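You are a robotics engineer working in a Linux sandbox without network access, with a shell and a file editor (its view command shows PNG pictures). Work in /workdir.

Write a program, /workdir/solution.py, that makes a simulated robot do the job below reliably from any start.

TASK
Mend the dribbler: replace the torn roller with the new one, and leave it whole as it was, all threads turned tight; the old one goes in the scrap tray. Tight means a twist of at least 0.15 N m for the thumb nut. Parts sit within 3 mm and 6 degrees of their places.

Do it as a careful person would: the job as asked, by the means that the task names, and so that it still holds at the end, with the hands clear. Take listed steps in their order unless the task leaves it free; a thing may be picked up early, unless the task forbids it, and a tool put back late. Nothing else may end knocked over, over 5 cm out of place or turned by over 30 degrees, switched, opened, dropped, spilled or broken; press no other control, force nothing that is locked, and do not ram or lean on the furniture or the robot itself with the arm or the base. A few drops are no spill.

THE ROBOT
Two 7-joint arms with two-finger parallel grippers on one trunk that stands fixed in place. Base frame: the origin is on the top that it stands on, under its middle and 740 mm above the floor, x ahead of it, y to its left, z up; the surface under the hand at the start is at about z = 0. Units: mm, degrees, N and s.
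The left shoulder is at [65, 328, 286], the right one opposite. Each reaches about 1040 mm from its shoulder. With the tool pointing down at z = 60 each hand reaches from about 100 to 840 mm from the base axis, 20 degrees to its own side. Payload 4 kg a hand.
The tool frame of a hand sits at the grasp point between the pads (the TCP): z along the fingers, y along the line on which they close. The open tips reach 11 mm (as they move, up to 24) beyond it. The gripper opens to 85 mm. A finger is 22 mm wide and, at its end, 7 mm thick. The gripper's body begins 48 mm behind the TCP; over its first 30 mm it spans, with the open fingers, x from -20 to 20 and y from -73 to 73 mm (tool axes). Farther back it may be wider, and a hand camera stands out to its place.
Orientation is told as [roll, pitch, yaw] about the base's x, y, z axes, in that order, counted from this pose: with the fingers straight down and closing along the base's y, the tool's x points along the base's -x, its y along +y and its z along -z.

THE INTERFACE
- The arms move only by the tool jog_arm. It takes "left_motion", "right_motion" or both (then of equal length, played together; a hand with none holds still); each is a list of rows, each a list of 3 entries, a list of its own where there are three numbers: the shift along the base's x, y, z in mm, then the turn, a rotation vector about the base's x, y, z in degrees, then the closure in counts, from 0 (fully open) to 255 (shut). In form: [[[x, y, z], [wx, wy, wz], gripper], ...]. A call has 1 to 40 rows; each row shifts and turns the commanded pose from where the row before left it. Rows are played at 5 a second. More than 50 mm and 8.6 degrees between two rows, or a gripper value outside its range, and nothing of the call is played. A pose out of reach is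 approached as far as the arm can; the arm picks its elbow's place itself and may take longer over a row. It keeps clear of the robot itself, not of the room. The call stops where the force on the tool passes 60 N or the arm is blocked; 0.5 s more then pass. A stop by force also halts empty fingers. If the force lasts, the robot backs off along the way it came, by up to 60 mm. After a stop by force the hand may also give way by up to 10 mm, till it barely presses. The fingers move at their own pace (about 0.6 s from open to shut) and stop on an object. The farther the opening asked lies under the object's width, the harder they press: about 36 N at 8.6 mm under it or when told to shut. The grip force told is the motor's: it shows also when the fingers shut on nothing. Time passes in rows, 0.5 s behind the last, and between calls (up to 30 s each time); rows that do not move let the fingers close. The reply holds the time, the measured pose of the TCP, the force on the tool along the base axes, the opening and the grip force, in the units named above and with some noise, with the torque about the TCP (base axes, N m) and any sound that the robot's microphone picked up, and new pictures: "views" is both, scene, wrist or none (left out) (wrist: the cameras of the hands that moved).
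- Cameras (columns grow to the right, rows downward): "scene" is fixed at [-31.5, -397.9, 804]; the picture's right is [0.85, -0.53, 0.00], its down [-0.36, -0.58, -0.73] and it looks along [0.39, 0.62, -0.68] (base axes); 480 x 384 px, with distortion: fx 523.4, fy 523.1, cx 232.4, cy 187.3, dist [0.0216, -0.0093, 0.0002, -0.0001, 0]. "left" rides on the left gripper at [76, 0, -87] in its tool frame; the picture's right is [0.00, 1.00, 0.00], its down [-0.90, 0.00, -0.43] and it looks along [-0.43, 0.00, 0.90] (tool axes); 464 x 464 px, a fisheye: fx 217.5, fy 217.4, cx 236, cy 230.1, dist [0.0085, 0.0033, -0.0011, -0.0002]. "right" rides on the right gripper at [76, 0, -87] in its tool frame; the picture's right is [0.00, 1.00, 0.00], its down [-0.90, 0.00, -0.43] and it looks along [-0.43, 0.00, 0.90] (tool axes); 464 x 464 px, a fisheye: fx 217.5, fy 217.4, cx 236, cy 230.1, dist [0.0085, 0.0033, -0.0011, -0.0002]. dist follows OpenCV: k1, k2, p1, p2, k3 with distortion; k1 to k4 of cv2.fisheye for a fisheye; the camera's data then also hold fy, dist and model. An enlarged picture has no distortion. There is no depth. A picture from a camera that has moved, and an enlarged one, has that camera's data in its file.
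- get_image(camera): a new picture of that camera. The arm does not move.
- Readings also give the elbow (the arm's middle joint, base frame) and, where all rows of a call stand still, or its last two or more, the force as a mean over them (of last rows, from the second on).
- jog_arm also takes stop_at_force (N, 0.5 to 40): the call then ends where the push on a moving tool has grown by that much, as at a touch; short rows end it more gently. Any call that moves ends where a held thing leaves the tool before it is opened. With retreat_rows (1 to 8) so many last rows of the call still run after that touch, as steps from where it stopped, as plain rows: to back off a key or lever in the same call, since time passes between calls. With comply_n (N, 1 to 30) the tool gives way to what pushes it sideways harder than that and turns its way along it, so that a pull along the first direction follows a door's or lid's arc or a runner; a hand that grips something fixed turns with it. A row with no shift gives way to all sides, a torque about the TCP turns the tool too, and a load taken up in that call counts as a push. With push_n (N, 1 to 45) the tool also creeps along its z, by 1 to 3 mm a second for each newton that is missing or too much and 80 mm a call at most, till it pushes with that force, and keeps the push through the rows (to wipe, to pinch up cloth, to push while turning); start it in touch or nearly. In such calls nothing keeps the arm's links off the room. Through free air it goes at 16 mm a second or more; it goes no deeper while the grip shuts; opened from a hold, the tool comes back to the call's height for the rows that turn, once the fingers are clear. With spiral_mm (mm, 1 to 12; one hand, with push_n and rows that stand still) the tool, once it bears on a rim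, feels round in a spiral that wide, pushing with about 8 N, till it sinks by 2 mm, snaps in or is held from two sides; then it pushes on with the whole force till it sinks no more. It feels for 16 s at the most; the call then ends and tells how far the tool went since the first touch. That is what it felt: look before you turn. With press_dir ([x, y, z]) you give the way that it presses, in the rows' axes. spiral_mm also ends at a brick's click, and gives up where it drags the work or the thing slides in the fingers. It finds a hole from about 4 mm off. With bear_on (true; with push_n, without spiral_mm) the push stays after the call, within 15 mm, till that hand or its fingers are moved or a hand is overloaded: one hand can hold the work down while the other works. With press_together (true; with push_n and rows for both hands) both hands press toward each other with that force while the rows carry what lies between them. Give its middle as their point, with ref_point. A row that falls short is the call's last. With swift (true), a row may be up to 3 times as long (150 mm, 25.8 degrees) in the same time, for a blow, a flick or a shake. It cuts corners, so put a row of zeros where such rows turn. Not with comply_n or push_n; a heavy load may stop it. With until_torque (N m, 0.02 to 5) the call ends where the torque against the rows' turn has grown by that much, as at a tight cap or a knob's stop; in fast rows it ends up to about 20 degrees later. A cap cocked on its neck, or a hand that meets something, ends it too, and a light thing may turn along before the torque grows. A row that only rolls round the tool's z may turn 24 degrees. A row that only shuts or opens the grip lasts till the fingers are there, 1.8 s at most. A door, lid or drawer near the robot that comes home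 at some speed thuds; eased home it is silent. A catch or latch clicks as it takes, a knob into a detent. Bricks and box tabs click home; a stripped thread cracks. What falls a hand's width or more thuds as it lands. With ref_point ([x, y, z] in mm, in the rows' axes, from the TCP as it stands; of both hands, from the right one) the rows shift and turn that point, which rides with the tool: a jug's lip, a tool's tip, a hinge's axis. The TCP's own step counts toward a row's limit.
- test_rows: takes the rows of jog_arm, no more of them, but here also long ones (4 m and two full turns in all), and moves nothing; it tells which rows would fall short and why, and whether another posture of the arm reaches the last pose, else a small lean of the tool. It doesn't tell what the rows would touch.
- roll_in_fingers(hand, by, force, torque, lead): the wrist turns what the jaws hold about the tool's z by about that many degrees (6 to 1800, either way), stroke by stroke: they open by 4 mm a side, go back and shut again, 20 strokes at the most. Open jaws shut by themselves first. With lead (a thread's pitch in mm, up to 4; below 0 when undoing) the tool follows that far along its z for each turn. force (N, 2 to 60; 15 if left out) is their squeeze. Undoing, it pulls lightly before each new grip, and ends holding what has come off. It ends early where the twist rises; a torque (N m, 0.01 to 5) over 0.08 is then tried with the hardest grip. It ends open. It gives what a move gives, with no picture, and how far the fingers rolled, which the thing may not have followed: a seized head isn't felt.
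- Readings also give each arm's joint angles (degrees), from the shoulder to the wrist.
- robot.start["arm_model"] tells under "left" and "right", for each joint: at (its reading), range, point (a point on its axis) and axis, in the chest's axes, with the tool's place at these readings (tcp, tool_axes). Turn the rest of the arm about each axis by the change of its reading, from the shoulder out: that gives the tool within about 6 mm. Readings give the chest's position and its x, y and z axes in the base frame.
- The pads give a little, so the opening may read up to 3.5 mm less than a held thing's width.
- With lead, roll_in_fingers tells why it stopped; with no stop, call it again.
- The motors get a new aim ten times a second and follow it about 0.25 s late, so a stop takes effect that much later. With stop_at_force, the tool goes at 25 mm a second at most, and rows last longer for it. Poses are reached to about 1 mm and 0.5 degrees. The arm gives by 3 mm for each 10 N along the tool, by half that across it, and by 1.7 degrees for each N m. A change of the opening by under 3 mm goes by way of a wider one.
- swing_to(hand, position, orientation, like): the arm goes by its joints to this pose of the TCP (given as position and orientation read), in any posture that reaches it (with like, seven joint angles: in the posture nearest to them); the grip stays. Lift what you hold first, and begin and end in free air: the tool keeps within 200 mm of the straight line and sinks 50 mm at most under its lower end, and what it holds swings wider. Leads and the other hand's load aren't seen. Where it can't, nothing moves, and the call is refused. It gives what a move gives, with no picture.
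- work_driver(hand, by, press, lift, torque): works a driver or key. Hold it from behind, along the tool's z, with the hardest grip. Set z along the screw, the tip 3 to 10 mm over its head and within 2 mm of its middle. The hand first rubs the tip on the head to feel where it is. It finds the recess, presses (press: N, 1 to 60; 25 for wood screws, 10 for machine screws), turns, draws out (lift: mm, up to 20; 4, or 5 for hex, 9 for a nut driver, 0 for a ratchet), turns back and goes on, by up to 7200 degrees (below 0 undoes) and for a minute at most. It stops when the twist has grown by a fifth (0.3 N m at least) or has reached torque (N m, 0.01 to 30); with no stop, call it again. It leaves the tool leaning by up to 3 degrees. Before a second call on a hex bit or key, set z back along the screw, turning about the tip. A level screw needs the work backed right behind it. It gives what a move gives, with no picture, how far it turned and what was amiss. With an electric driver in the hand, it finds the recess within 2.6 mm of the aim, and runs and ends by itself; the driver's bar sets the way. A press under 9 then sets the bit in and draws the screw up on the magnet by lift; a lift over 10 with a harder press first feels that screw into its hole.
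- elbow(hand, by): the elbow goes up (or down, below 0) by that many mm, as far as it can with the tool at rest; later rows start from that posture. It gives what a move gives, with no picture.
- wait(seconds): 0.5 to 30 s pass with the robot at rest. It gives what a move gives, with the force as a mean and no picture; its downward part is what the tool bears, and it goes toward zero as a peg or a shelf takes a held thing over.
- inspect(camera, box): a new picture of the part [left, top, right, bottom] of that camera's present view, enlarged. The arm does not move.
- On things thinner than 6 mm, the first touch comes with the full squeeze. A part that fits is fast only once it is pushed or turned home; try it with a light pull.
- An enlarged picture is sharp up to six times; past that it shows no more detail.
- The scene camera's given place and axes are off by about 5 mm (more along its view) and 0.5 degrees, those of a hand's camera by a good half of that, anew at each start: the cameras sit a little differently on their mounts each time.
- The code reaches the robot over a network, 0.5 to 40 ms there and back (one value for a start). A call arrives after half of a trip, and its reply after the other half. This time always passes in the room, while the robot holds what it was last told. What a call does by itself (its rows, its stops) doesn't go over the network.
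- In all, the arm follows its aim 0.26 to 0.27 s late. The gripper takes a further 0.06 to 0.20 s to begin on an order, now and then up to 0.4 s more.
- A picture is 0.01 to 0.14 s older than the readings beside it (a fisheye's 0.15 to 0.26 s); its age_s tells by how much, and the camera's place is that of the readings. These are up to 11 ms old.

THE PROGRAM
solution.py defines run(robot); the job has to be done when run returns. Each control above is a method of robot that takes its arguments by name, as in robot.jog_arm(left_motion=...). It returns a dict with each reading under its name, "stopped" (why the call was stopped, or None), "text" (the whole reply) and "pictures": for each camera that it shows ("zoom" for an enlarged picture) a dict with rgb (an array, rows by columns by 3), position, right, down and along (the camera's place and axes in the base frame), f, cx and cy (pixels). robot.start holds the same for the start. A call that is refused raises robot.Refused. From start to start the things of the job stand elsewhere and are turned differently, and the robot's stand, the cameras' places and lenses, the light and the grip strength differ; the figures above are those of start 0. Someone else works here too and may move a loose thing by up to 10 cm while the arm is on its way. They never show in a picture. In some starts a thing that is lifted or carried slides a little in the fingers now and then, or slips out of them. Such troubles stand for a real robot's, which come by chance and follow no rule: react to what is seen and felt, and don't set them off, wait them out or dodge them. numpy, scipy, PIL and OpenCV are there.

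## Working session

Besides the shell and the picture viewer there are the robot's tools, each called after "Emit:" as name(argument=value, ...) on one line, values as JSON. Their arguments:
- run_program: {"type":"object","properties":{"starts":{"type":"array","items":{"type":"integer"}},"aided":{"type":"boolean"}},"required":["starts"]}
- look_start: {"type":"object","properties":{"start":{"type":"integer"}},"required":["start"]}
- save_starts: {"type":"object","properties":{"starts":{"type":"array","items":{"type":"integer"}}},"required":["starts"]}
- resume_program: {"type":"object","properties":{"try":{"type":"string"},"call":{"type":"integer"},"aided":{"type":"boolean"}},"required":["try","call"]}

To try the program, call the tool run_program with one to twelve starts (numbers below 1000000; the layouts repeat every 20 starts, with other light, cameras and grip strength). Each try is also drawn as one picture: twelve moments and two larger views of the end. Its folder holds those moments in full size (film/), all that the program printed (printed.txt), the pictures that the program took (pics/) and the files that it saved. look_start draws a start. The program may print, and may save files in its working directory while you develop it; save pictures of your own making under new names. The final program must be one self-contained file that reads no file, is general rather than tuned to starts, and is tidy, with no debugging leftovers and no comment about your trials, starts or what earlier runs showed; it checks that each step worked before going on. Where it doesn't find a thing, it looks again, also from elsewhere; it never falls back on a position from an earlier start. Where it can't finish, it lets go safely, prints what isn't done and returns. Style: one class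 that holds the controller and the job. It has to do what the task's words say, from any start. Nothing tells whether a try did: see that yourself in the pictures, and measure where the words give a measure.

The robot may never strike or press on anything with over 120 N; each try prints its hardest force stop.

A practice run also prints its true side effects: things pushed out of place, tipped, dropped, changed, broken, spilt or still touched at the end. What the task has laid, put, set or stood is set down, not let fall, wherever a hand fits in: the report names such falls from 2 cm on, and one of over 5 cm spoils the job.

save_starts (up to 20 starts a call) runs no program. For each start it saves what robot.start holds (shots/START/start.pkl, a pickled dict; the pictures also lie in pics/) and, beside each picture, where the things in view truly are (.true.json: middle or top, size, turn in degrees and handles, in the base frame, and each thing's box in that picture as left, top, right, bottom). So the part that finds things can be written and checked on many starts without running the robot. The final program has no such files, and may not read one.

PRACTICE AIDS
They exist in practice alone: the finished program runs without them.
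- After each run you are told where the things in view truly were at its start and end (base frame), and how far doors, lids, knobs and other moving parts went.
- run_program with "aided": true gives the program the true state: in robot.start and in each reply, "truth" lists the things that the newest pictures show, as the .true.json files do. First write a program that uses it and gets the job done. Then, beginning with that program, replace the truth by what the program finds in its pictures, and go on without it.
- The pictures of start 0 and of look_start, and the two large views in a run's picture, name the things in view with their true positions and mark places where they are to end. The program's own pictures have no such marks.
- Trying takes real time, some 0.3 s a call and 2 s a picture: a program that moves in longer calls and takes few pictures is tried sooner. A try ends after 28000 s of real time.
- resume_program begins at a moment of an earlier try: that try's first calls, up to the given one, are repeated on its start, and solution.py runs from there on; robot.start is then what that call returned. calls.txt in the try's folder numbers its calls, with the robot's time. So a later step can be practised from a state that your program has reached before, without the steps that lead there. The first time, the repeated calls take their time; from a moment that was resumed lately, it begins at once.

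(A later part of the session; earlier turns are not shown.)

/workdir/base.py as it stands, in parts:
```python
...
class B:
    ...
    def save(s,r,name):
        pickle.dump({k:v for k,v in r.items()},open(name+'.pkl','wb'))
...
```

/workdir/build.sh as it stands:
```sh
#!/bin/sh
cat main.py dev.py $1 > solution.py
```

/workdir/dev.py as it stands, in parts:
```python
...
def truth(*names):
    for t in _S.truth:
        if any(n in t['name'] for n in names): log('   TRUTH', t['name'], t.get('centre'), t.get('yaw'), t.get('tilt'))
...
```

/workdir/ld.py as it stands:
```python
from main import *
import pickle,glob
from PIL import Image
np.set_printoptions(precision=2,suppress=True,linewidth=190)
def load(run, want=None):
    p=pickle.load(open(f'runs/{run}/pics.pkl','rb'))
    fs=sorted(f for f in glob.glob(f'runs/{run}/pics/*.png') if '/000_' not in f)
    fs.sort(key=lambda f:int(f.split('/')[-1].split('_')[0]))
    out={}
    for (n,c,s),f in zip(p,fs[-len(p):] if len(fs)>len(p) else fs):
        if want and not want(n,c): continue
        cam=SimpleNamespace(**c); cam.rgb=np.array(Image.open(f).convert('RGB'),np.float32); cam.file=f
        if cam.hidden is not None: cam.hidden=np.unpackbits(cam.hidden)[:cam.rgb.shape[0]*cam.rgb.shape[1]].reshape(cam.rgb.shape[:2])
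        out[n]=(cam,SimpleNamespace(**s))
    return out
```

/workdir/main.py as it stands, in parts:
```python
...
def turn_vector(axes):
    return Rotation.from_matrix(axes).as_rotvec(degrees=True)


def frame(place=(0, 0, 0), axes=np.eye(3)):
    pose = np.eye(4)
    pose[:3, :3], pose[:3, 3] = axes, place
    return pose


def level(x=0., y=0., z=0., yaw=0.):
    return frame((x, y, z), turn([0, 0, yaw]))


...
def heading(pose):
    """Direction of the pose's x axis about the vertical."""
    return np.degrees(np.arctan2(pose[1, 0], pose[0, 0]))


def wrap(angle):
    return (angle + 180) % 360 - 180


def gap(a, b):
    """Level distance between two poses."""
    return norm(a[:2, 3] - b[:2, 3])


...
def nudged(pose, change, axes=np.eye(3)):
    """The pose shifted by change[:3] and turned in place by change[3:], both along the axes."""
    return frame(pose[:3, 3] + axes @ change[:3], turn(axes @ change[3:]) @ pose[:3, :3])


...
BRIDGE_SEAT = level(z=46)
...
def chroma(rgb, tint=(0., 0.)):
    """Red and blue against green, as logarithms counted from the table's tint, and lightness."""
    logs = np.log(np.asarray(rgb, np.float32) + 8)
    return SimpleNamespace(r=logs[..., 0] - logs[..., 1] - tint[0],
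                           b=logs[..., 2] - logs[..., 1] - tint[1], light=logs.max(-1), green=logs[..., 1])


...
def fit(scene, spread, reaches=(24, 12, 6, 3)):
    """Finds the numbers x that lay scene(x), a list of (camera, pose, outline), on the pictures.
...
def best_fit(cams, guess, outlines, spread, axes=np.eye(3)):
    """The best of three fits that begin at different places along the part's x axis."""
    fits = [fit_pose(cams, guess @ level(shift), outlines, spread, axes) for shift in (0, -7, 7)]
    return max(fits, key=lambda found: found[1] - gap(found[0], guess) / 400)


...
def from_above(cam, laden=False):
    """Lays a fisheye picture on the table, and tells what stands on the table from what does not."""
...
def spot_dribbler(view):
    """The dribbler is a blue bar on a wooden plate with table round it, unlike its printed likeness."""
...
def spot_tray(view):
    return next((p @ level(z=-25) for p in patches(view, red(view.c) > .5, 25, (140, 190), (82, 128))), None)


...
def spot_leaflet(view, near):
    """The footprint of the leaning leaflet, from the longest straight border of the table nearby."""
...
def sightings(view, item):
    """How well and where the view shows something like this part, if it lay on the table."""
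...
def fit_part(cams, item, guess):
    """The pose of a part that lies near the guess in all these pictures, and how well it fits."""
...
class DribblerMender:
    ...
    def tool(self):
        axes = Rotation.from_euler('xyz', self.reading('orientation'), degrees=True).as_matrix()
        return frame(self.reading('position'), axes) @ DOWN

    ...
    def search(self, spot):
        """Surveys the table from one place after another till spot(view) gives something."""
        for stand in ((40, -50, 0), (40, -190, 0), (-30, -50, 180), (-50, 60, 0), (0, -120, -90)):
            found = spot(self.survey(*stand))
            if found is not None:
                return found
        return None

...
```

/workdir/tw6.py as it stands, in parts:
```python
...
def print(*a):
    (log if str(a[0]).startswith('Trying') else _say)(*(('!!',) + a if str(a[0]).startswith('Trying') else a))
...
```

View /workdir/m.png

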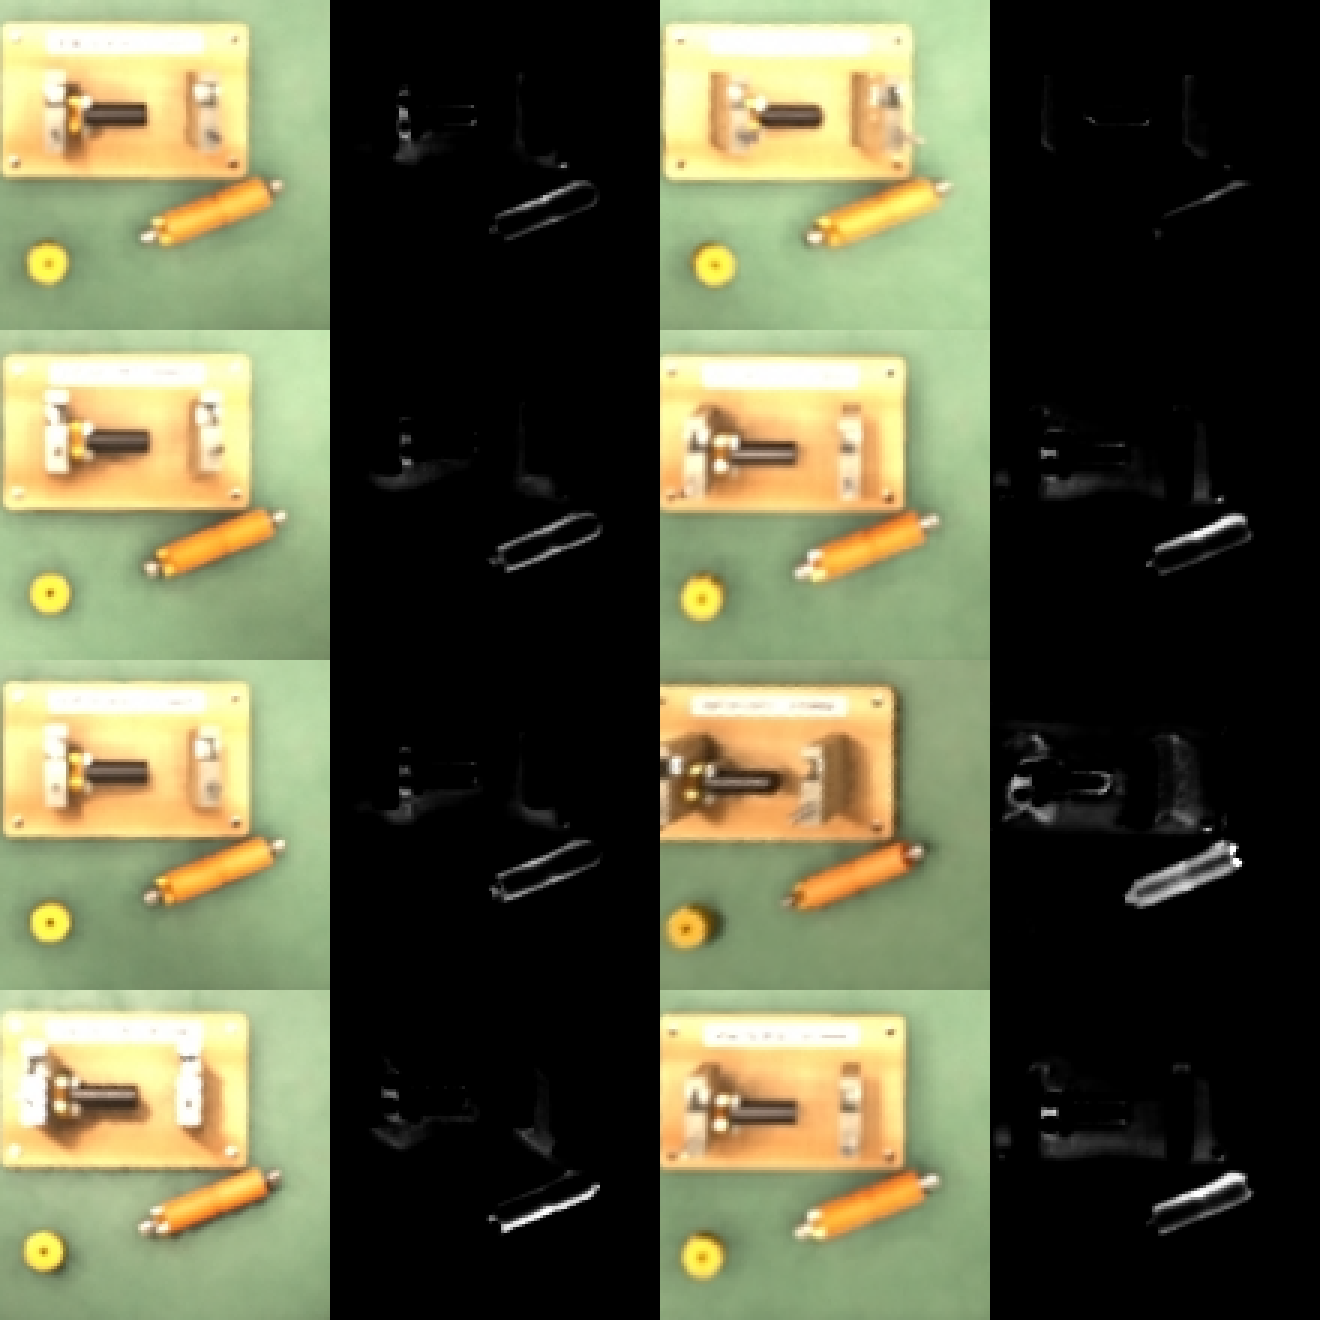

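```bash
cd /workdir && ls shots | sort -n | tr '\n' ' '; echo; ls runs | tr '\n' ' '; ls shots/5 shots/5/pics; du -sh runs shots; df -h . | tail -1; nproc
```

```text
0 1 2 3 4 5 6 7 8 9 10 11 12 13 14 15 16 17 18 19 
002_start0 003_start0 004_start0 005_start0 006_start0 007_start0 008_start0 008_start10 008_start12 008_start17 008_start19 008_start2 008_start3 008_start6 009_start0 010_start0 011_start0 011_start10 011_start2 011_start3 012_start2 013_start10 013_start12 013_start2 013_start3 014_start10 014_start12 014_start2 015_start1 015_start11 015_start13 015_start14 015_start15 015_start16 015_start18 015_start4 015_start5 015_start7 015_start8 015_start9 016_start10 016_start18 016_start2 016_start5 016_start8 016_start9 017_start0 017_start12 017_start5 018_start0 018_start1 018_start11 018_start2 018_start3 018_start4 018_start6 018_start7 019_start10 019_start12 019_start13 019_start14 019_start15 019_start16 019_start17 019_start19 019_start5 019_start6 019_start8 019_start9 020_start0 020_start1 020_start10 020_start12 020_start16 020_start17 020_start18 020_start2 020_start3 020_start4 020_start7 020_start9 021_start16 022_start12 023_start10 024_start0 024_start1 024_start10 024_start11 024_start12 024_start13 024_start16 024_start17 024_start2 024_start4 024_start5 024_start6 025_start20 025_start21 025_start22 025_start23 025_start24 025_start25 025_start26 025_start27 025_start28 025_start29 025_start30 025_start31 026_start0 026_start1 026_start10 026_start12 026_start13 026_start16 026_start2 026_start4 027_start0 027_start1 027_start2 027_start4 028_start0 029_start0 029_start1 030_start0 030_start1 030_start2 030_start4 031_start0 031_start1 031_start12 031_start17 031_start2 031_start4 032_start12 032_start17 032_start7 032_start9 033_start12 033_start17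 033_start2 033_start9 034_start11 034_start12 034_start14 034_start15 034_start3 034_start5 034_start6 034_start8 035_start32 035_start33 035_start34 035_start35 035_start36 035_start37 035_start38 035_start39 035_start40 035_start41 035_start42 035_start43 036_start39 037_start38 038_start40 039_start43 040_start44 040_start45 040_start46 040_start47 040_start48 040_start49 040_start50 040_start51 040_start52 040_start53 040_start54 040_start55 shots/5:
pics
start.pkl

shots/5/pics:
000_left.json
000_left.png
000_left.true.json
000_right.json
000_right.png
000_right.true.json
000_scene.json
000_scene.png
000_scene.true.json
4.0G	runs
52M	shots
/dev/vda        252G  6.0G   76G   8% /
2
```

```bash
cd /workdir && cat > t51.py <<'EOF'
from ld import *
import re,sys
seen={}
for f in sorted(glob.glob('runs/*/pics/000_right.png')+glob.glob('shots/*/pics/000_right.png')):
    s=int(re.search(r'(\d+)/pics',f).group(1)); seen[s]=f
rows=[]
for s,f in sorted(seen.items()):
    rgb=np.array(Image.open(f).convert('RGB'),np.float32)
    part=rgb[60:250,100:360]; c=chroma(part); t=(c.r<-.04)&(c.b<-.12)&(c.light>4)
    med=np.median(part[t],0) if t.any() else np.zeros(3)
    g=cv2.cvtColor(part,cv2.COLOR_RGB2GRAY); noise=np.std((g-cv2.medianBlur(g,3))[ndimage.binary_erosion(t,iterations=6)])
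    rows.append((s,med,np.median(c.r[t]),np.median(c.b[t]),t.mean(),noise))
for key,name in ((lambda r:r[1][1],'green'),(lambda r:r[2],'r'),(lambda r:r[3],'b'),(lambda r:r[5],'noise')):
    rs=sorted(rows,key=key); print(name)
    for r in rs[:5]+rs[-6:]: print('  ',r[0],r[1],np.round(r[2:],2))
EOF
python3 t51.py
```

```text
green
   40 [ 91. 106.  73.] [-0.13 -0.34  0.73  0.64]
   17 [ 92. 107.  74.] [-0.12 -0.32  0.67  0.63]
   31 [106. 116.  82.] [-0.08 -0.32  0.69  0.64]
   1 [100. 119.  88.] [-0.16 -0.28  0.75  0.65]
   41 [104. 121.  93.] [-0.14 -0.24  0.8   0.67]
   50 [123. 155. 123.] [-0.22 -0.22  0.7   0.71]
   22 [135. 159. 118.] [-0.15 -0.28  0.82  0.66]
   33 [139. 160. 118.] [-0.13 -0.28  0.65  0.73]
   32 [149. 170. 127.] [-0.12 -0.28  0.88  0.82]
   42 [160. 183. 139.] [-0.12 -0.26  0.79  0.8 ]
   48 [175. 204. 155.] [-0.14 -0.25  0.68  1.01]
r
   50 [123. 155. 123.] [-0.22 -0.22  0.7   0.71]
   55 [115. 142. 112.] [-0.2  -0.23  0.73  0.8 ]
   54 [113. 140. 112.] [-0.2  -0.21  0.75  0.72]
   27 [117. 144. 108.] [-0.19 -0.26  0.73  0.77]
   0 [125. 153. 114.] [-0.19 -0.28  0.79  0.74]
   24 [120. 134.  95.] [-0.11 -0.33  0.68  0.64]
   49 [120. 134.  97.] [-0.1  -0.29  0.73  0.68]
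   12 [131. 146. 107.] [-0.1  -0.29  0.81  0.81]
   43 [127. 141. 100.] [-0.1  -0.32  0.73  0.67]
   26 [132. 146. 104.] [-0.1  -0.31  0.72  0.76]
   31 [106. 116.  82.] [-0.08 -0.32  0.69  0.64]
b
   40 [ 91. 106.  73.] [-0.13 -0.34  0.73  0.64]
   25 [108. 126.  88.] [-0.14 -0.33  0.77  0.68]
   24 [120. 134.  95.] [-0.11 -0.33  0.68  0.64]
   43 [127. 141. 100.] [-0.1  -0.32  0.73  0.67]
   17 [ 92. 107.  74.] [-0.12 -0.32  0.67  0.63]
   55 [115. 142. 112.] [-0.2  -0.23  0.73  0.8 ]
   19 [118. 143. 113.] [-0.19 -0.22  0.75  0.77]
   50 [123. 155. 123.] [-0.22 -0.22  0.7   0.71]
   2 [119. 145. 116.] [-0.18 -0.21  0.85  0.64]
   54 [113. 140. 112.] [-0.2  -0.21  0.75  0.72]
   52 [114. 137. 111.] [-0.18 -0.2   0.9   0.65]
noise
   9 [117. 135. 101.] [-0.13 -0.26  0.66  0.63]
   17 [ 92. 107.  74.] [-0.12 -0.32  0.67  0.63]
   16 [117. 136. 102.] [-0.14 -0.27  0.69  0.63]
   30 [124. 146. 109.] [-0.15 -0.27  0.7   0.63]
   24 [120. 134.  95.] [-0.11 -0.33  0.68  0.64]
   7 [115. 139. 102.] [-0.17 -0.29  0.73  0.81]
   15 [122. 145. 105.] [-0.16 -0.3   0.73  0.81]
   12 [131. 146. 107.] [-0.1  -0.29  0.81  0.81]
   32 [149. 170. 127.] [-0.12 -0.28  0.88  0.82]
   47 [125. 151. 113.] [-0.18 -0.27  0.81  0.85]
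   48 [175. 204. 155.] [-0.14 -0.25  0.68  1.01]
```

Emit:
save_starts(starts=[200,201,202,203,204,205,206,207,208,209,210,211,212,213,214,215,216,217,218,219])

```text
shots/200: start.pkl, pics/000_scene.true.json, pics/000_right.true.json, pics/000_left.true.json
shots/201: start.pkl, pics/000_scene.true.json, pics/000_right.true.json, pics/000_left.true.json
shots/202: start.pkl, pics/000_scene.true.json, pics/000_right.true.json, pics/000_left.true.json
shots/203: start.pkl, pics/000_scene.true.json, pics/000_right.true.json, pics/000_left.true.json
shots/204: start.pkl, pics/000_scene.true.json, pics/000_right.true.json, pics/000_left.true.json
shots/205: start.pkl, pics/000_scene.true.json, pics/000_right.true.json, pics/000_left.true.json
shots/206: start.pkl, pics/000_scene.true.json, pics/000_right.true.json, pics/000_left.true.json
shots/207: start.pkl, pics/000_scene.true.json, pics/000_right.true.json, pics/000_left.true.json
shots/208: start.pkl, pics/000_scene.true.json, pics/000_right.true.json, pics/000_left.true.json
shots/209: start.pkl, pics/000_scene.true.json, pics/000_right.true.json, pics/000_left.true.json
shots/210: start.pkl, pics/000_scene.true.json, pics/000_right.true.json, pics/000_left.true.json
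shots/211: start.pkl, pics/000_scene.true.json, pics/000_right.true.json, pics/000_left.true.json
shots/212: start.pkl, pics/000_scene.true.json, pics/000_right.true.json, pics/000_left.true.json
shots/213: start.pkl, pics/000_scene.true.json, pics/000_right.true.json, pics/000_left.true.json
shots/214: start.pkl, pics/000_scene.true.json, pics/000_right.true.json, pics/000_left.true.json
shots/215: start.pkl, pics/000_scene.true.json, pics/000_right.true.json, pics/000_left.true.json
shots/216: start.pkl, pics/000_scene.true.json, pics/000_right.true.json, pics/000_left.true.json
shots/217: start.pkl, pics/000_scene.true.json, pics/000_right.true.json, pics/000_left.true.json
shots/218: start.pkl, pics/000_scene.true.json, pics/000_right.true.json, pics/000_left.true.json
shots/219: start.pkl, pics/000_scene.true.json, pics/000_right.true.json, pics/000_left.true.json
```

Emit:
save_starts(starts=[220,221,222,223,224,225,226,227,228,229,230,231,232,233,234,235,236,237,238,239])

```text
shots/220: start.pkl, pics/000_scene.true.json, pics/000_right.true.json, pics/000_left.true.json
shots/221: start.pkl, pics/000_scene.true.json, pics/000_right.true.json, pics/000_left.true.json
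shots/222: start.pkl, pics/000_scene.true.json, pics/000_right.true.json, pics/000_left.true.json
shots/223: start.pkl, pics/000_scene.true.json, pics/000_right.true.json, pics/000_left.true.json
shots/224: start.pkl, pics/000_scene.true.json, pics/000_right.true.json, pics/000_left.true.json
shots/225: start.pkl, pics/000_scene.true.json, pics/000_right.true.json, pics/000_left.true.json
shots/226: start.pkl, pics/000_scene.true.json, pics/000_right.true.json, pics/000_left.true.json
shots/227: start.pkl, pics/000_scene.true.json, pics/000_right.true.json, pics/000_left.true.json
shots/228: start.pkl, pics/000_scene.true.json, pics/000_right.true.json, pics/000_left.true.json
shots/229: start.pkl, pics/000_scene.true.json, pics/000_right.true.json, pics/000_left.true.json
shots/230: start.pkl, pics/000_scene.true.json, pics/000_right.true.json, pics/000_left.true.json
shots/231: start.pkl, pics/000_scene.true.json, pics/000_right.true.json, pics/000_left.true.json
shots/232: start.pkl, pics/000_scene.true.json, pics/000_right.true.json, pics/000_left.true.json
shots/233: start.pkl, pics/000_scene.true.json, pics/000_right.true.json, pics/000_left.true.json
shots/234: start.pkl, pics/000_scene.true.json, pics/000_right.true.json, pics/000_left.true.json
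shots/235: start.pkl, pics/000_scene.true.json, pics/000_right.true.json, pics/000_left.true.json
shots/236: start.pkl, pics/000_scene.true.json, pics/000_right.true.json, pics/000_left.true.json
shots/237: start.pkl, pics/000_scene.true.json, pics/000_right.true.json, pics/000_left.true.json
shots/238: start.pkl, pics/000_scene.true.json, pics/000_right.true.json, pics/000_left.true.json
shots/239: start.pkl, pics/000_scene.true.json, pics/000_right.true.json, pics/000_left.true.json
```

Emit:
save_starts(starts=[240,241,242,243,244,245,246,247,248,249,250,251,252,253,254,255,256,257,258,259])

```text
shots/240: start.pkl, pics/000_scene.true.json, pics/000_right.true.json, pics/000_left.true.json
shots/241: start.pkl, pics/000_scene.true.json, pics/000_right.true.json, pics/000_left.true.json
shots/242: start.pkl, pics/000_scene.true.json, pics/000_right.true.json, pics/000_left.true.json
shots/243: start.pkl, pics/000_scene.true.json, pics/000_right.true.json, pics/000_left.true.json
shots/244: start.pkl, pics/000_scene.true.json, pics/000_right.true.json, pics/000_left.true.json
shots/245: start.pkl, pics/000_scene.true.json, pics/000_right.true.json, pics/000_left.true.json
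shots/246: start.pkl, pics/000_scene.true.json, pics/000_right.true.json, pics/000_left.true.json
shots/247: start.pkl, pics/000_scene.true.json, pics/000_right.true.json, pics/000_left.true.json
shots/248: start.pkl, pics/000_scene.true.json, pics/000_right.true.json, pics/000_left.true.json
shots/249: start.pkl, pics/000_scene.true.json, pics/000_right.true.json, pics/000_left.true.json
shots/250: start.pkl, pics/000_scene.true.json, pics/000_right.true.json, pics/000_left.true.json
shots/251: start.pkl, pics/000_scene.true.json, pics/000_right.true.json, pics/000_left.true.json
shots/252: start.pkl, pics/000_scene.true.json, pics/000_right.true.json, pics/000_left.true.json
shots/253: start.pkl, pics/000_scene.true.json, pics/000_right.true.json, pics/000_left.true.json
shots/254: start.pkl, pics/000_scene.true.json, pics/000_right.true.json, pics/000_left.true.json
shots/255: start.pkl, pics/000_scene.true.json, pics/000_right.true.json, pics/000_left.true.json
shots/256: start.pkl, pics/000_scene.true.json, pics/000_right.true.json, pics/000_left.true.json
shots/257: start.pkl, pics/000_scene.true.json, pics/000_right.true.json, pics/000_left.true.json
shots/258: start.pkl, pics/000_scene.true.json, pics/000_right.true.json, pics/000_left.true.json
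shots/259: start.pkl, pics/000_scene.true.json, pics/000_right.true.json, pics/000_left.true.json
```

Emit:
save_starts(starts=[260,261,262,263,264,265,266,267,268,269,270,271,272,273,274,275,276,277,278,279])

```text
shots/260: start.pkl, pics/000_scene.true.json, pics/000_right.true.json, pics/000_left.true.json
shots/261: start.pkl, pics/000_scene.true.json, pics/000_right.true.json, pics/000_left.true.json
shots/262: start.pkl, pics/000_scene.true.json, pics/000_right.true.json, pics/000_left.true.json
shots/263: start.pkl, pics/000_scene.true.json, pics/000_right.true.json, pics/000_left.true.json
shots/264: start.pkl, pics/000_scene.true.json, pics/000_right.true.json, pics/000_left.true.json
shots/265: start.pkl, pics/000_scene.true.json, pics/000_right.true.json, pics/000_left.true.json
shots/266: start.pkl, pics/000_scene.true.json, pics/000_right.true.json, pics/000_left.true.json
shots/267: start.pkl, pics/000_scene.true.json, pics/000_right.true.json, pics/000_left.true.json
shots/268: start.pkl, pics/000_scene.true.json, pics/000_right.true.json, pics/000_left.true.json
shots/269: start.pkl, pics/000_scene.true.json, pics/000_right.true.json, pics/000_left.true.json
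shots/270: start.pkl, pics/000_scene.true.json, pics/000_right.true.json, pics/000_left.true.json
shots/271: start.pkl, pics/000_scene.true.json, pics/000_right.true.json, pics/000_left.true.json
shots/272: start.pkl, pics/000_scene.true.json, pics/000_right.true.json, pics/000_left.true.json
shots/273: start.pkl, pics/000_scene.true.json, pics/000_right.true.json, pics/000_left.true.json
shots/274: start.pkl, pics/000_scene.true.json, pics/000_right.true.json, pics/000_left.true.json
shots/275: start.pkl, pics/000_scene.true.json, pics/000_right.true.json, pics/000_left.true.json
shots/276: start.pkl, pics/000_scene.true.json, pics/000_right.true.json, pics/000_left.true.json
shots/277: start.pkl, pics/000_scene.true.json, pics/000_right.true.json, pics/000_left.true.json
shots/278: start.pkl, pics/000_scene.true.json, pics/000_right.true.json, pics/000_left.true.json
shots/279: start.pkl, pics/000_scene.true.json, pics/000_right.true.json, pics/000_left.true.json
```

Emit:
save_starts(starts=[280,281,282,283,284,285,286,287,288,289,290,291,292,293,294,295,296,297,298,299])

```text
shots/280: start.pkl, pics/000_scene.true.json, pics/000_right.true.json, pics/000_left.true.json
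shots/281: start.pkl, pics/000_scene.true.json, pics/000_right.true.json, pics/000_left.true.json
shots/282: start.pkl, pics/000_scene.true.json, pics/000_right.true.json, pics/000_left.true.json
shots/283: start.pkl, pics/000_scene.true.json, pics/000_right.true.json, pics/000_left.true.json
shots/284: start.pkl, pics/000_scene.true.json, pics/000_right.true.json, pics/000_left.true.json
shots/285: start.pkl, pics/000_scene.true.json, pics/000_right.true.json, pics/000_left.true.json
shots/286: start.pkl, pics/000_scene.true.json, pics/000_right.true.json, pics/000_left.true.json
shots/287: start.pkl, pics/000_scene.true.json, pics/000_right.true.json, pics/000_left.true.json
shots/288: start.pkl, pics/000_scene.true.json, pics/000_right.true.json, pics/000_left.true.json
shots/289: start.pkl, pics/000_scene.true.json, pics/000_right.true.json, pics/000_left.true.json
shots/290: start.pkl, pics/000_scene.true.json, pics/000_right.true.json, pics/000_left.true.json
shots/291: start.pkl, pics/000_scene.true.json, pics/000_right.true.json, pics/000_left.true.json
shots/292: start.pkl, pics/000_scene.true.json, pics/000_right.true.json, pics/000_left.true.json
shots/293: start.pkl, pics/000_scene.true.json, pics/000_right.true.json, pics/000_left.true.json
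shots/294: start.pkl, pics/000_scene.true.json, pics/000_right.true.json, pics/000_left.true.json
shots/295: start.pkl, pics/000_scene.true.json, pics/000_right.true.json, pics/000_left.true.json
shots/296: start.pkl, pics/000_scene.true.json, pics/000_right.true.json, pics/000_left.true.json
shots/297: start.pkl, pics/000_scene.true.json, pics/000_right.true.json, pics/000_left.true.json
shots/298: start.pkl, pics/000_scene.true.json, pics/000_right.true.json, pics/000_left.true.json
shots/299: start.pkl, pics/000_scene.true.json, pics/000_right.true.json, pics/000_left.true.json
```

```bash
cd /workdir && python3 t51.py
```

```text
green
   40 [ 91. 106.  73.] [-0.13 -0.34  0.73  0.64]
   17 [ 92. 107.  74.] [-0.12 -0.32  0.67  0.63]
   279 [103. 114.  82.] [-0.1  -0.31  0.7   0.64]
   31 [106. 116.  82.] [-0.08 -0.32  0.69  0.64]
   234 [101. 117.  88.] [-0.14 -0.27  0.71  0.64]
   283 [154. 176. 130.] [-0.12 -0.29  0.72  0.78]
   219 [156. 181. 134.] [-0.14 -0.28  0.71  0.88]
   269 [154. 181. 136.] [-0.15 -0.27  0.75  0.83]
   296 [154. 181. 135.] [-0.15 -0.28  0.66  0.84]
   42 [160. 183. 139.] [-0.12 -0.26  0.79  0.8 ]
   48 [175. 204. 155.] [-0.14 -0.25  0.68  1.01]
r
   231 [101. 131. 107.] [-0.24 -0.19  0.78  0.66]
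   230 [ 96. 125.  97.] [-0.23 -0.24  0.75  0.74]
   50 [123. 155. 123.] [-0.22 -0.22  0.7   0.71]
   55 [115. 142. 112.] [-0.2  -0.23  0.73  0.8 ]
   245 [109. 135. 103.] [-0.2  -0.25  0.71  0.63]
   263 [133. 148. 108.] [-0.1  -0.3   0.75  0.67]
   43 [127. 141. 100.] [-0.1  -0.32  0.73  0.67]
   26 [132. 146. 104.] [-0.1  -0.31  0.72  0.76]
   208 [126. 139.  99.] [-0.1  -0.31  0.62  0.65]
   279 [103. 114.  82.] [-0.1  -0.31  0.7   0.64]
   31 [106. 116.  82.] [-0.08 -0.32  0.69  0.64]
b
   40 [ 91. 106.  73.] [-0.13 -0.34  0.73  0.64]
   25 [108. 126.  88.] [-0.14 -0.33  0.77  0.68]
   24 [120. 134.  95.] [-0.11 -0.33  0.68  0.64]
   43 [127. 141. 100.] [-0.1  -0.32  0.73  0.67]
   17 [ 92. 107.  74.] [-0.12 -0.32  0.67  0.63]
   210 [134. 155. 124.] [-0.14 -0.21  0.71  0.69]
   2 [119. 145. 116.] [-0.18 -0.21  0.85  0.64]
   54 [113. 140. 112.] [-0.2  -0.21  0.75  0.72]
   228 [132. 157. 127.] [-0.16 -0.21  0.76  0.79]
   52 [114. 137. 111.] [-0.18 -0.2   0.9   0.65]
   231 [101. 131. 107.] [-0.24 -0.19  0.78  0.66]
noise
   245 [109. 135. 103.] [-0.2  -0.25  0.71  0.63]
   9 [117. 135. 101.] [-0.13 -0.26  0.66  0.63]
   17 [ 92. 107.  74.] [-0.12 -0.32  0.67  0.63]
   16 [117. 136. 102.] [-0.14 -0.27  0.69  0.63]
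   30 [124. 146. 109.] [-0.15 -0.27  0.7   0.63]
   219 [156. 181. 134.] [-0.14 -0.28  0.71  0.88]
   289 [137. 155. 120.] [-0.12 -0.25  0.7   0.89]
   235 [133. 158. 125.] [-0.16 -0.23  0.8   0.9 ]
   271 [135. 164. 129.] [-0.19 -0.23  0.78  0.91]
   277 [147. 170. 122.] [-0.13 -0.3   0.65  0.97]
   48 [175. 204. 155.] [-0.14 -0.25  0.68  1.01]
```

```bash
cd /workdir && python3 - <<'EOF'
from ld import *
import os
for r in sorted(os.listdir('runs')):
    f=f'runs/{r}/pics.pkl'
    if os.path.exists(f):
        try: p=pickle.load(open(f,'rb'))
        except Exception as e: print(r,'ERR'); continue
        print(r[:3]+'/'+r[9:],len(p),'T' if p and p[-1][2]['truth'] else '-',end='; ')
print()
D=load('024_start1'); k=sorted(D)[10]; print(k, D[k][1].truth[:2], vars(D[k][0]).keys())
EOF
ls *.py | tr '\n' ' '
```

```text
011/0 34 T; 011/10 27 T; 011/2 12 T; 011/3 28 T; 013/10 55 T; 013/3 48 T; 014/10 31 T; 014/12 31 T; 014/2 31 T; 015/1 47 T; 015/11 47 T; 015/13 50 T; 015/14 43 T; 015/15 46 T; 015/16 43 T; 015/18 52 T; 015/4 43 T; 015/5 68 T; 015/7 43 T; 015/8 52 T; 015/9 34 T; 016/10 45 T; 016/18 55 T; 016/2 45 T; 016/5 58 T; 016/8 49 T; 016/9 45 T; 017/0 15 T; 017/12 25 T; 017/5 10 T; 018/0 54 T; 018/1 54 T; 018/11 45 T; 018/2 54 T; 018/3 53 T; 018/4 60 T; 018/6 61 T; 018/7 54 T; 019/10 44 T; 019/12 57 T; 019/13 49 T; 019/14 156 T; 019/15 68 T; 019/16 46 T; 019/17 49 T; 019/19 62 T; 019/5 53 T; 019/6 67 T; 019/8 60 T; 019/9 54 T; 020/0 59 T; 020/1 50 T; 020/10 25 T; 020/12 55 T; 020/16 56 T; 020/17 66 T; 020/18 49 T; 020/2 49 T; 020/3 67 T; 020/4 53 T; 020/7 42 T; 020/9 97 T; 024/0 156 T; 024/1 115 T; 024/10 332 T; 024/11 152 T; 024/12 163 T; 024/13 208 T; 024/16 173 T; 024/17 202 T; 024/2 162 T; 024/4 126 T; 024/5 59 T; 024/6 237 T; 026/0 192 T; 026/1 90 T; 026/10 127 T;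 026/12 122 T; 026/13 233 T; 026/16 282 T; 026/2 269 T; 026/4 118 T; 027/0 206 T; 027/1 222 T; 027/2 245 T; 027/4 206 T; 029/0 63 T; 029/1 36 T; 030/0 96 T; 030/1 112 T; 030/2 99 T; 030/4 77 T; 031/0 102 T; 031/1 88 T; 031/12 114 T; 031/17 87 T; 031/2 113 T; 031/4 79 T; 032/12 96 T; 032/17 81 T; 032/7 78 T; 032/9 52 T; 033/12 80 T; 033/17 91 T; 033/2 85 T; 033/9 105 T; 034/11 151 T; 034/12 115 T; 034/14 133 T; 034/15 101 T; 034/3 118 T; 034/5 108 T; 034/6 123 T; 034/8 130 T; 040/44 52 -; 040/45 49 -; 040/46 45 -; 040/47 64 -; 040/48 70 -; 040/49 50 -; 040/50 48 -; 040/51 45 -; 040/52 49 -; 040/53 58 -; 040/54 45 -; 040/55 53 -; 
65 [{'name': 'new roller', 'centre': [228.0, 89.0, 9.0], 'size': [97.0, 18.0, 18.0], 'yaw': 142.0, 'tilt': 156, 'foot_top_z': [-3.0, 21.0]}, {'name': 'bearing bridge', 'centre': [360.0, 100.0, 58.0], 'size': [108.0, 46.0, 25.0], 'yaw': -90.0, 'tilt': 0, 'foot_top_z': [46.0, 71.0]}] dict_keys(['pose', 'tint', 'hidden', 'f', 'centre', 'dist', 'rgb', 'file'])
base.py chk.py dev.py e1.py e10.py e11.py e12.py e13.py e14.py e15.py e16.py e17.py e18.py e19.py e2.py e20.py e21.py e22.py e23.py e24.py e25.py e26.py e27.py e28.py e29.py e3.py e30.py e4.py e5.py e6.py e7.py e8.py e9.py ed.py ld.py main.py main_v1.py main_v2.py main_v3.py main_v4.py main_v5.py main_v6.py main_v7.py mk1.py mk2.py mont.py ov.py solution.py st1.py t1.py t10.py t11.py t12.py t13.py t14.py t15.py t16.py t17.py t18.py t19.py t2.py t20.py t21.py t22.py t23.py t24.py t25.py t26.py t27.py t28.py t29.py t3.py t30.py t31.py t32.py t33.py t34.py t35.py t36.py t37.py t38.py t39.py t4.py t40.py t41.py t42.py t5.py t50.py t51.py t6.py t7.py t8.py t9.py tr.py tw1.py tw2.py tw3.py tw4.py tw5.py tw6.py v1.py vis0.py x1.py x2.py 
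```

```bash
cd /workdir && grep -n -A14 "> locate" runs/040_start46/log.txt | grep -E "locate|inspect|= " | head -24 | cut -c1-170; grep -n -A10 "> measure_load" runs/040_start46/log.txt | grep -E "measure|inspect|held" | cut -c1-170; cat > t52.py <<'EOF'
# survey detectors under other exposures
from ld import *
import sys, copy, collections
from multiprocessing import Pool
def start_green(run):
    rgb=np.array(Image.open(f'runs/{run}/pics/000_right.png').convert('RGB'),np.float32)
    part=rgb[60:250,100:360]; c=chroma(part); t=(c.r<-.04)&(c.b<-.12)&(c.light>4)
    return np.median(part[t][:,1])
def gained(cam,g):
    c=copy.copy(cam); c.rgb=np.clip(cam.rgb*g,0,255); return c
import main_v7 as old
LEVELS=(100,185,205,225)
def detect(M,v,drib):
    out={}
    for it in (M.NEW_ROLLER,M.NUT,M.BRIDGE,M.TORN_ROLLER):
        out[it.name]=[p for m,p in M.sightings(v,it) if m>.62]
    d=M.spot_dribbler(v); out['drib']=[d] if d is not None else []
    d=M.spot_tray(v); out['tray']=[d] if d is not None else []
    d=M.spot_leaflet(v,drib); out['leaf']=[d.pose] if d is not None else []
    return out
import main as new
def one(run):
    D=load(run,lambda n,c:c['dist'] is not None); g0=start_green(run); res=[]
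    for n,(cam,s) in D.items():
        if s.dribbler is None or s.load or gap(s.tool,s.dribbler)>130: continue
        ref=detect(old,old.from_above(cam),s.dribbler)
        for L in (g0,)+LEVELS:
            got=detect(new,new.from_above(gained(cam,L/g0)),s.dribbler)
            for k in ref:
                near=lambda ps:[p for p in ps if gap(p,s.dribbler)<330]
                hit=[any(gap(p,q)<14 and (k not in ('drib',) or abs(wrap(heading(p)-heading(q)))<20) for q in got[k]) for p in near(ref[k])]
                extra=[q for q in near(got[k]) if not any(gap(p,q)<14 for p in ref[k])]
                res.append((run,n,0 if L==g0 else L,k,sum(hit),len(hit),len(extra),[q[:2,3].round().tolist() for q in extra]))
    return res
if __name__=='__main__':
    runs=[f'040_start{k}' for k in range(44,56)]+[f'015_start{k}' for k in (1,11,13,14,16,18)]
    with Pool(2) as p: res=sum(p.map(one,runs),[])
    pickle.dump(res,open('t52.pkl','wb'))
    T=collections.defaultdict(lambda:np.zeros(3,int))
    for r in res: T[r[3],r[2]]+=r[4:7]
    for k in dict.fromkeys(r[3] for r in res):
        print(f'{k:12}',*[f'{L}: {T[k,L][0]}/{T[k,L][1]} +{T[k,L][2]}   ' for L in (0,)+LEVELS])
EOF
time OMP_NUM_THREADS=1 python3 t52.py
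```

```text
158:  > locate bridge . [365.55  99.9  116.19] [  0.  12. -90.]
161-   #122 inspect {'camera': 'right', 'box': [217, 163, 387, 333]}
164-   #125 inspect {'camera': 'right', 'box': [143, 162, 314, 333]}
168-   = [360.15  98.89  46.07] [ 0.15  0.3  -0.2 ]
171-   = [358.82  93.95  82.25] [ -0.3   12.15 -90.26] 39 bridge
236:    > locate new roller . [427.86  24.65 106.  ] [0.   0.   7.13]
239-     #165 inspect {'camera': 'right', 'box': [74, 137, 250, 312]}
242-     #168 inspect {'camera': 'right', 'box': [154, 133, 334, 313]}
247-     = [425.15  25.63  15.8 ] [0.   8.82 7.53]
250-     = [427.73  25.98  32.6 ] [0.   8.82 7.53] 32 new roller
276:   > locate new roller . [348.42 101.92 114.52] [  0.1   -0.78 -89.9 ]
280-    #187 inspect {'camera': 'right', 'box': [100, 153, 246, 299]}
283-    #190 inspect {'camera': 'right', 'box': [165, 150, 315, 300]}
288-    = [348.68 100.99  40.22] [  0.     0.19 -89.88]
307:    > locate bridge . [209.5   30.39 115.  ] [   0.    0. -135.]
310-     #197 inspect {'camera': 'right', 'box': [88, 141, 267, 320]}
313-     #200 inspect {'camera': 'right', 'box': [157, 135, 347, 325]}
317-     = [210.09  30.3    1.15] [ 0.25 -0.23 44.7 ]
320-     = [210.09  30.09  36.15] [  -0.25    0.23 -135.3 ] 46 bridge
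346:   > locate bridge . [360.1  100.66 136.96] [ -0.4    0.32 179.7 ]
350-    #219 inspect {'camera': 'right', 'box': [105, 148, 253, 296]}
353-    #222 inspect {'camera': 'right', 'box': [161, 145, 319, 303]}
357-    = [359.7  100.66  46.41] [ 0.34  0.54 -0.18]
377:     > locate thumb nut . [460.91  99.83 107.5 ] [0. 0. 0.]
263:   > measure_load
265-    #179 inspect {'camera': 'right', 'box': [147, 165, 334, 352]}
269-    held [-1.57  0.36 17.79] [0.   0.84 0.05] world [348.33  98.3   86.01] [ -0.1    0.74 -89.95]
333:   > measure_load
335-    #211 inspect {'camera': 'right', 'box': [136, 158, 341, 363]}
339-    held [-0.16  0.39 34.97] [  0.15   0.3  179.67] world [360.38  98.84  78.02] [0.05 0.4  0.03]
402:   > measure_load
404-    #242 inspect {'camera': 'right', 'box': [194, 225, 284, 315]}
408-    held [-0.99 -0.11 28.42] [ -0.29   0.87 176.24] world [460.69 101.89  25.98] [   0.09    0.89 -176.24]
512:   > measure_load
514-    #314 inspect {'camera': 'right', 'box': [195, 225, 285, 315]}
518-    held [-1.32  0.16 27.9 ] [   0.17    1.48 -167.06] world [251.2  131.    24.41] [  -0.36    1.44 -177.75]
Still running in the background as job /tmp/bash_jobs.1000/a23507b48049 (pid 12583).
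```

```bash
cd /workdir; cat /tmp/bash_jobs.1000/a23507b48049/rc 2>/dev/null; tail -12 /tmp/bash_jobs.1000/a23507b48049/stdout; cat /tmp/bash_jobs.1000/a23507b48049/stderr | tail; ps aux | grep t52 | head -4; cmp main.py solution.py && echo "solution = main"
```

```text
0
404-    #242 inspect {'camera': 'right', 'box': [194, 225, 284, 315]}
408-    held [-0.99 -0.11 28.42] [ -0.29   0.87 176.24] world [460.69 101.89  25.98] [   0.09    0.89 -176.24]
512:   > measure_load
514-    #314 inspect {'camera': 'right', 'box': [195, 225, 285, 315]}
518-    held [-1.32  0.16 27.9 ] [   0.17    1.48 -167.06] world [251.2  131.    24.41] [  -0.36    1.44 -177.75]
new roller   0: 118/118 +0    100: 116/118 +2    185: 88/118 +3    205: 63/118 +4    225: 43/118 +7   
thumb nut    0: 617/617 +0    100: 546/617 +0    185: 616/617 +45    205: 613/617 +141    225: 592/617 +182   
bridge       0: 194/194 +0    100: 194/194 +0    185: 194/194 +0    205: 194/194 +0    225: 193/194 +0   
torn roller  0: 178/178 +0    100: 162/178 +4    185: 174/178 +8    205: 150/178 +4    225: 128/178 +3   
drib         0: 113/113 +0    100: 113/113 +0    185: 111/113 +0    205: 81/113 +0    225: 39/113 +0   
tray         0: 195/195 +0    100: 194/195 +0    185: 195/195 +0    205: 195/195 +0    225: 195/195 +0   
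leaf         0: 196/196 +0    100: 196/196 +2    185: 196/196 +0    205: 196/196 +0    225: 196/196 +0   

real	11m16.982s
user	19m32.646s
sys	0m46.893s
agent    12721  0.0  0.0   4320  2644 ?        S    08:56   0:00 grep t52
solution = main
```

```bash
cd /workdir && cat > t53.py <<'EOF'
# close-up fits under other exposures
from ld import *
import sys, copy, collections, re
from multiprocessing import Pool
import main as M
def start_green(run):
    rgb=np.array(Image.open(f'runs/{run}/pics/000_right.png').convert('RGB'),np.float32)
    part=rgb[60:250,100:360]; c=chroma(part); t=(c.r<-.04)&(c.b<-.12)&(c.light>4)
    return np.median(part[t][:,1])
def gained(cam,g):
    c=copy.copy(cam); c.rgb=np.clip(cam.rgb*g,0,255); return c
ITEMS={i.name:i for i in (M.NEW_ROLLER,M.NUT,M.BRIDGE,M.TORN_ROLLER)}
nums=lambda s:[float(v) for v in re.findall(r'-?\d+\.?\d*(?:e-?\d+)?',s)]
def pose_of(v): return frame(v[:3],Rotation.from_euler('xyz',v[3:6],degrees=True).as_matrix())
def cases(run):
    L=open(f'runs/{run}/log.txt').read().split('\n'); out=[]
    for i,l in enumerate(L):
        m=re.match(r'(\s*)> locate (.*?) \. ',l); k=re.match(r'(\s*)> measure_load',l)
        if m or k:
            ins=[]; d=len((m or k).group(1))
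            for x in L[i+1:i+200]:
                if len(x)-len(x.lstrip())<=d: break
                if ' inspect ' in x: ins.append(int(x.split()[0][1:]))
                if m and x.strip().startswith('= ') and len(ins)==2: out.append(('loc',m.group(2),ins,pose_of(nums(x)))); break
                if k and x.strip().startswith('held'): out.append(('held',None,ins,pose_of(nums(x.split('world')[1])))); break
    return out
LEVELS=(100,185,205,225)
WANT=sys.argv[1:]
def one(run):
    D=load(run,lambda n,c:c['dist'] is None); g0=start_green(run); res=[]; rng=np.random.default_rng(1)
    for kind,name,ins,ref in cases(run):
        name=name or D[ins[0]][1].load; item=ITEMS[name]
        if WANT and not any(w in name for w in WANT): continue
        d=rng.normal(size=6)
        for L in (g0,)+LEVELS:
            cams=[gained(D[n][0],L/g0) for n in ins]
            if kind=='loc':
                pose,q=M.fit_part(cams,item,nudged(ref,d*[3,3,1,0,0,2])); ok=q>.55
            else:
                s=D[ins[0]][1]
                pose,q=M.best_fit(cams,nudged(ref,d*[1.5,0,.7,0,1,0],s.tool[:3,:3]),item.outlines,[3,.4,3,.1,3,.4],s.tool[:3,:3]); ok=q>.4
            e=inv(ref)@pose; ang=norm(turn_vector(e[:3,:3])) if item is not M.NUT else np.degrees(np.arccos(np.clip(e[2,2],-1,1)))
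            res.append((run,ins[0],0 if L==g0 else L,kind+' '+name,ok,norm(e[:3,3]),ang,q))
    if not WANT or 'cal' in WANT:
        ns=sorted(D)[:6]; drib=D[sorted(D)[7]][1].dribbler; mount0=D[ns[0]][1].mount; mount1=D[sorted(D)[7]][1].mount; d0=D[ns[0]][1].dribbler
        for L in (g0,)+LEVELS:
            cams=[gained(D[n][0],L/g0) for n in ns]
            def scene(x):
                pose, slip = d0 @ level(x[0], x[1], 0, x[2]), nudged(np.eye(4), x[3:])
                moved = [SimpleNamespace(**{**vars(cam), 'pose': cam.pose @ slip}) for cam in cams]
                return [(cam, *item) for cam in moved for item in ((pose, M.PLATE_OUTLINE), (pose @ BRIDGE_SEAT, M.BRIDGE_OUTLINE))]
            x,q=M.fit(scene,[8, 8, 5, 3, 3, 3, .5, .5, .5])
            e=inv(drib)@d0@level(x[0],x[1],0,x[2]); em=inv(mount1)@mount0@nudged(np.eye(4),x[3:])
            res.append((run,ns[0],0 if L==g0 else L,'cal',q>.5,max(norm(e[:3,3]),norm(em[:3,3])),norm(turn_vector(e[:3,:3])),q))
    return res
if __name__=='__main__':
    runs=[f'040_start{k}' for k in range(44,56)]
    with Pool(2) as p: res=sum(p.map(one,runs,1),[])
    pickle.dump(res,open('t53.pkl','wb'))
    for k in dict.fromkeys(r[3] for r in res):
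        print(f'{k:16}',end='')
        for L in (0,)+LEVELS:
            a=np.array([r[4:] for r in res if r[3]==k and r[2]==L],float); g=a[:,0]>0
            print(f'| {L}: ok {g.sum()}/{len(a)} bad {np.sum(g&((a[:,1]>2)|(a[:,2]>4)))} e{a[g,1].max():.1f} q{np.median(a[:,3]):.2f}',end=' ')
        print()
EOF
time OMP_NUM_THREADS=1 timeout 560 python3 t53.py
```

```text
loc bridge      | 0: ok 38/38 bad 0 e0.1 q0.98 | 100: ok 38/38 bad 0 e0.2 q0.99 | 185: ok 35/38 bad 0 e0.3 q0.96 | 205: ok 31/38 bad 0 e0.4 q0.93 | 225: ok 29/38 bad 0 e0.5 q0.91 
loc new roller  | 0: ok 27/27 bad 0 e0.4 q0.93 | 100: ok 26/27 bad 0 e1.3 q0.92 | 185: ok 24/27 bad 2 e6.7 q0.90 | 205: ok 23/27 bad 2 e7.4 q0.85 | 225: ok 22/27 bad 3 e7.5 q0.83 
held new roller | 0: ok 12/12 bad 0 e0.7 q0.80 | 100: ok 12/12 bad 0 e1.0 q0.75 | 185: ok 12/12 bad 0 e1.0 q0.79 | 205: ok 12/12 bad 0 e0.9 q0.75 | 225: ok 12/12 bad 0 e1.1 q0.72 
held bridge     | 0: ok 12/12 bad 0 e0.7 q0.79 | 100: ok 12/12 bad 0 e0.7 q0.79 | 185: ok 12/12 bad 0 e0.7 q0.80 | 205: ok 12/12 bad 0 e0.7 q0.79 | 225: ok 12/12 bad 0 e0.7 q0.79 
loc thumb nut   | 0: ok 29/30 bad 0 e0.2 q0.99 | 100: ok 29/30 bad 0 e0.4 q0.99 | 185: ok 29/30 bad 0 e0.4 q1.00 | 205: ok 29/30 bad 0 e0.8 q0.99 | 225: ok 29/30 bad 0 e1.1 q0.98 
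held thumb nut  | 0: ok 24/24 bad 0 e1.4 q0.93 | 100: ok 24/24 bad 0 e1.4 q0.93 | 185: ok 24/24 bad 0 e1.0 q0.92 | 205: ok 24/24 bad 0 e0.9 q0.92 | 225: ok 24/24 bad 0 e0.9 q0.92 
cal             | 0: ok 12/12 bad 0 e0.0 q0.80 | 100: ok 12/12 bad 0 e0.0 q0.80 | 185: ok 12/12 bad 0 e0.3 q0.74 | 205: ok 10/12 bad 0 e0.5 q0.67 | 225: ok 8/12 bad 0 e0.7 q0.56 
real	2m28.266s
user	4m28.023s
sys	0m1.853s
```

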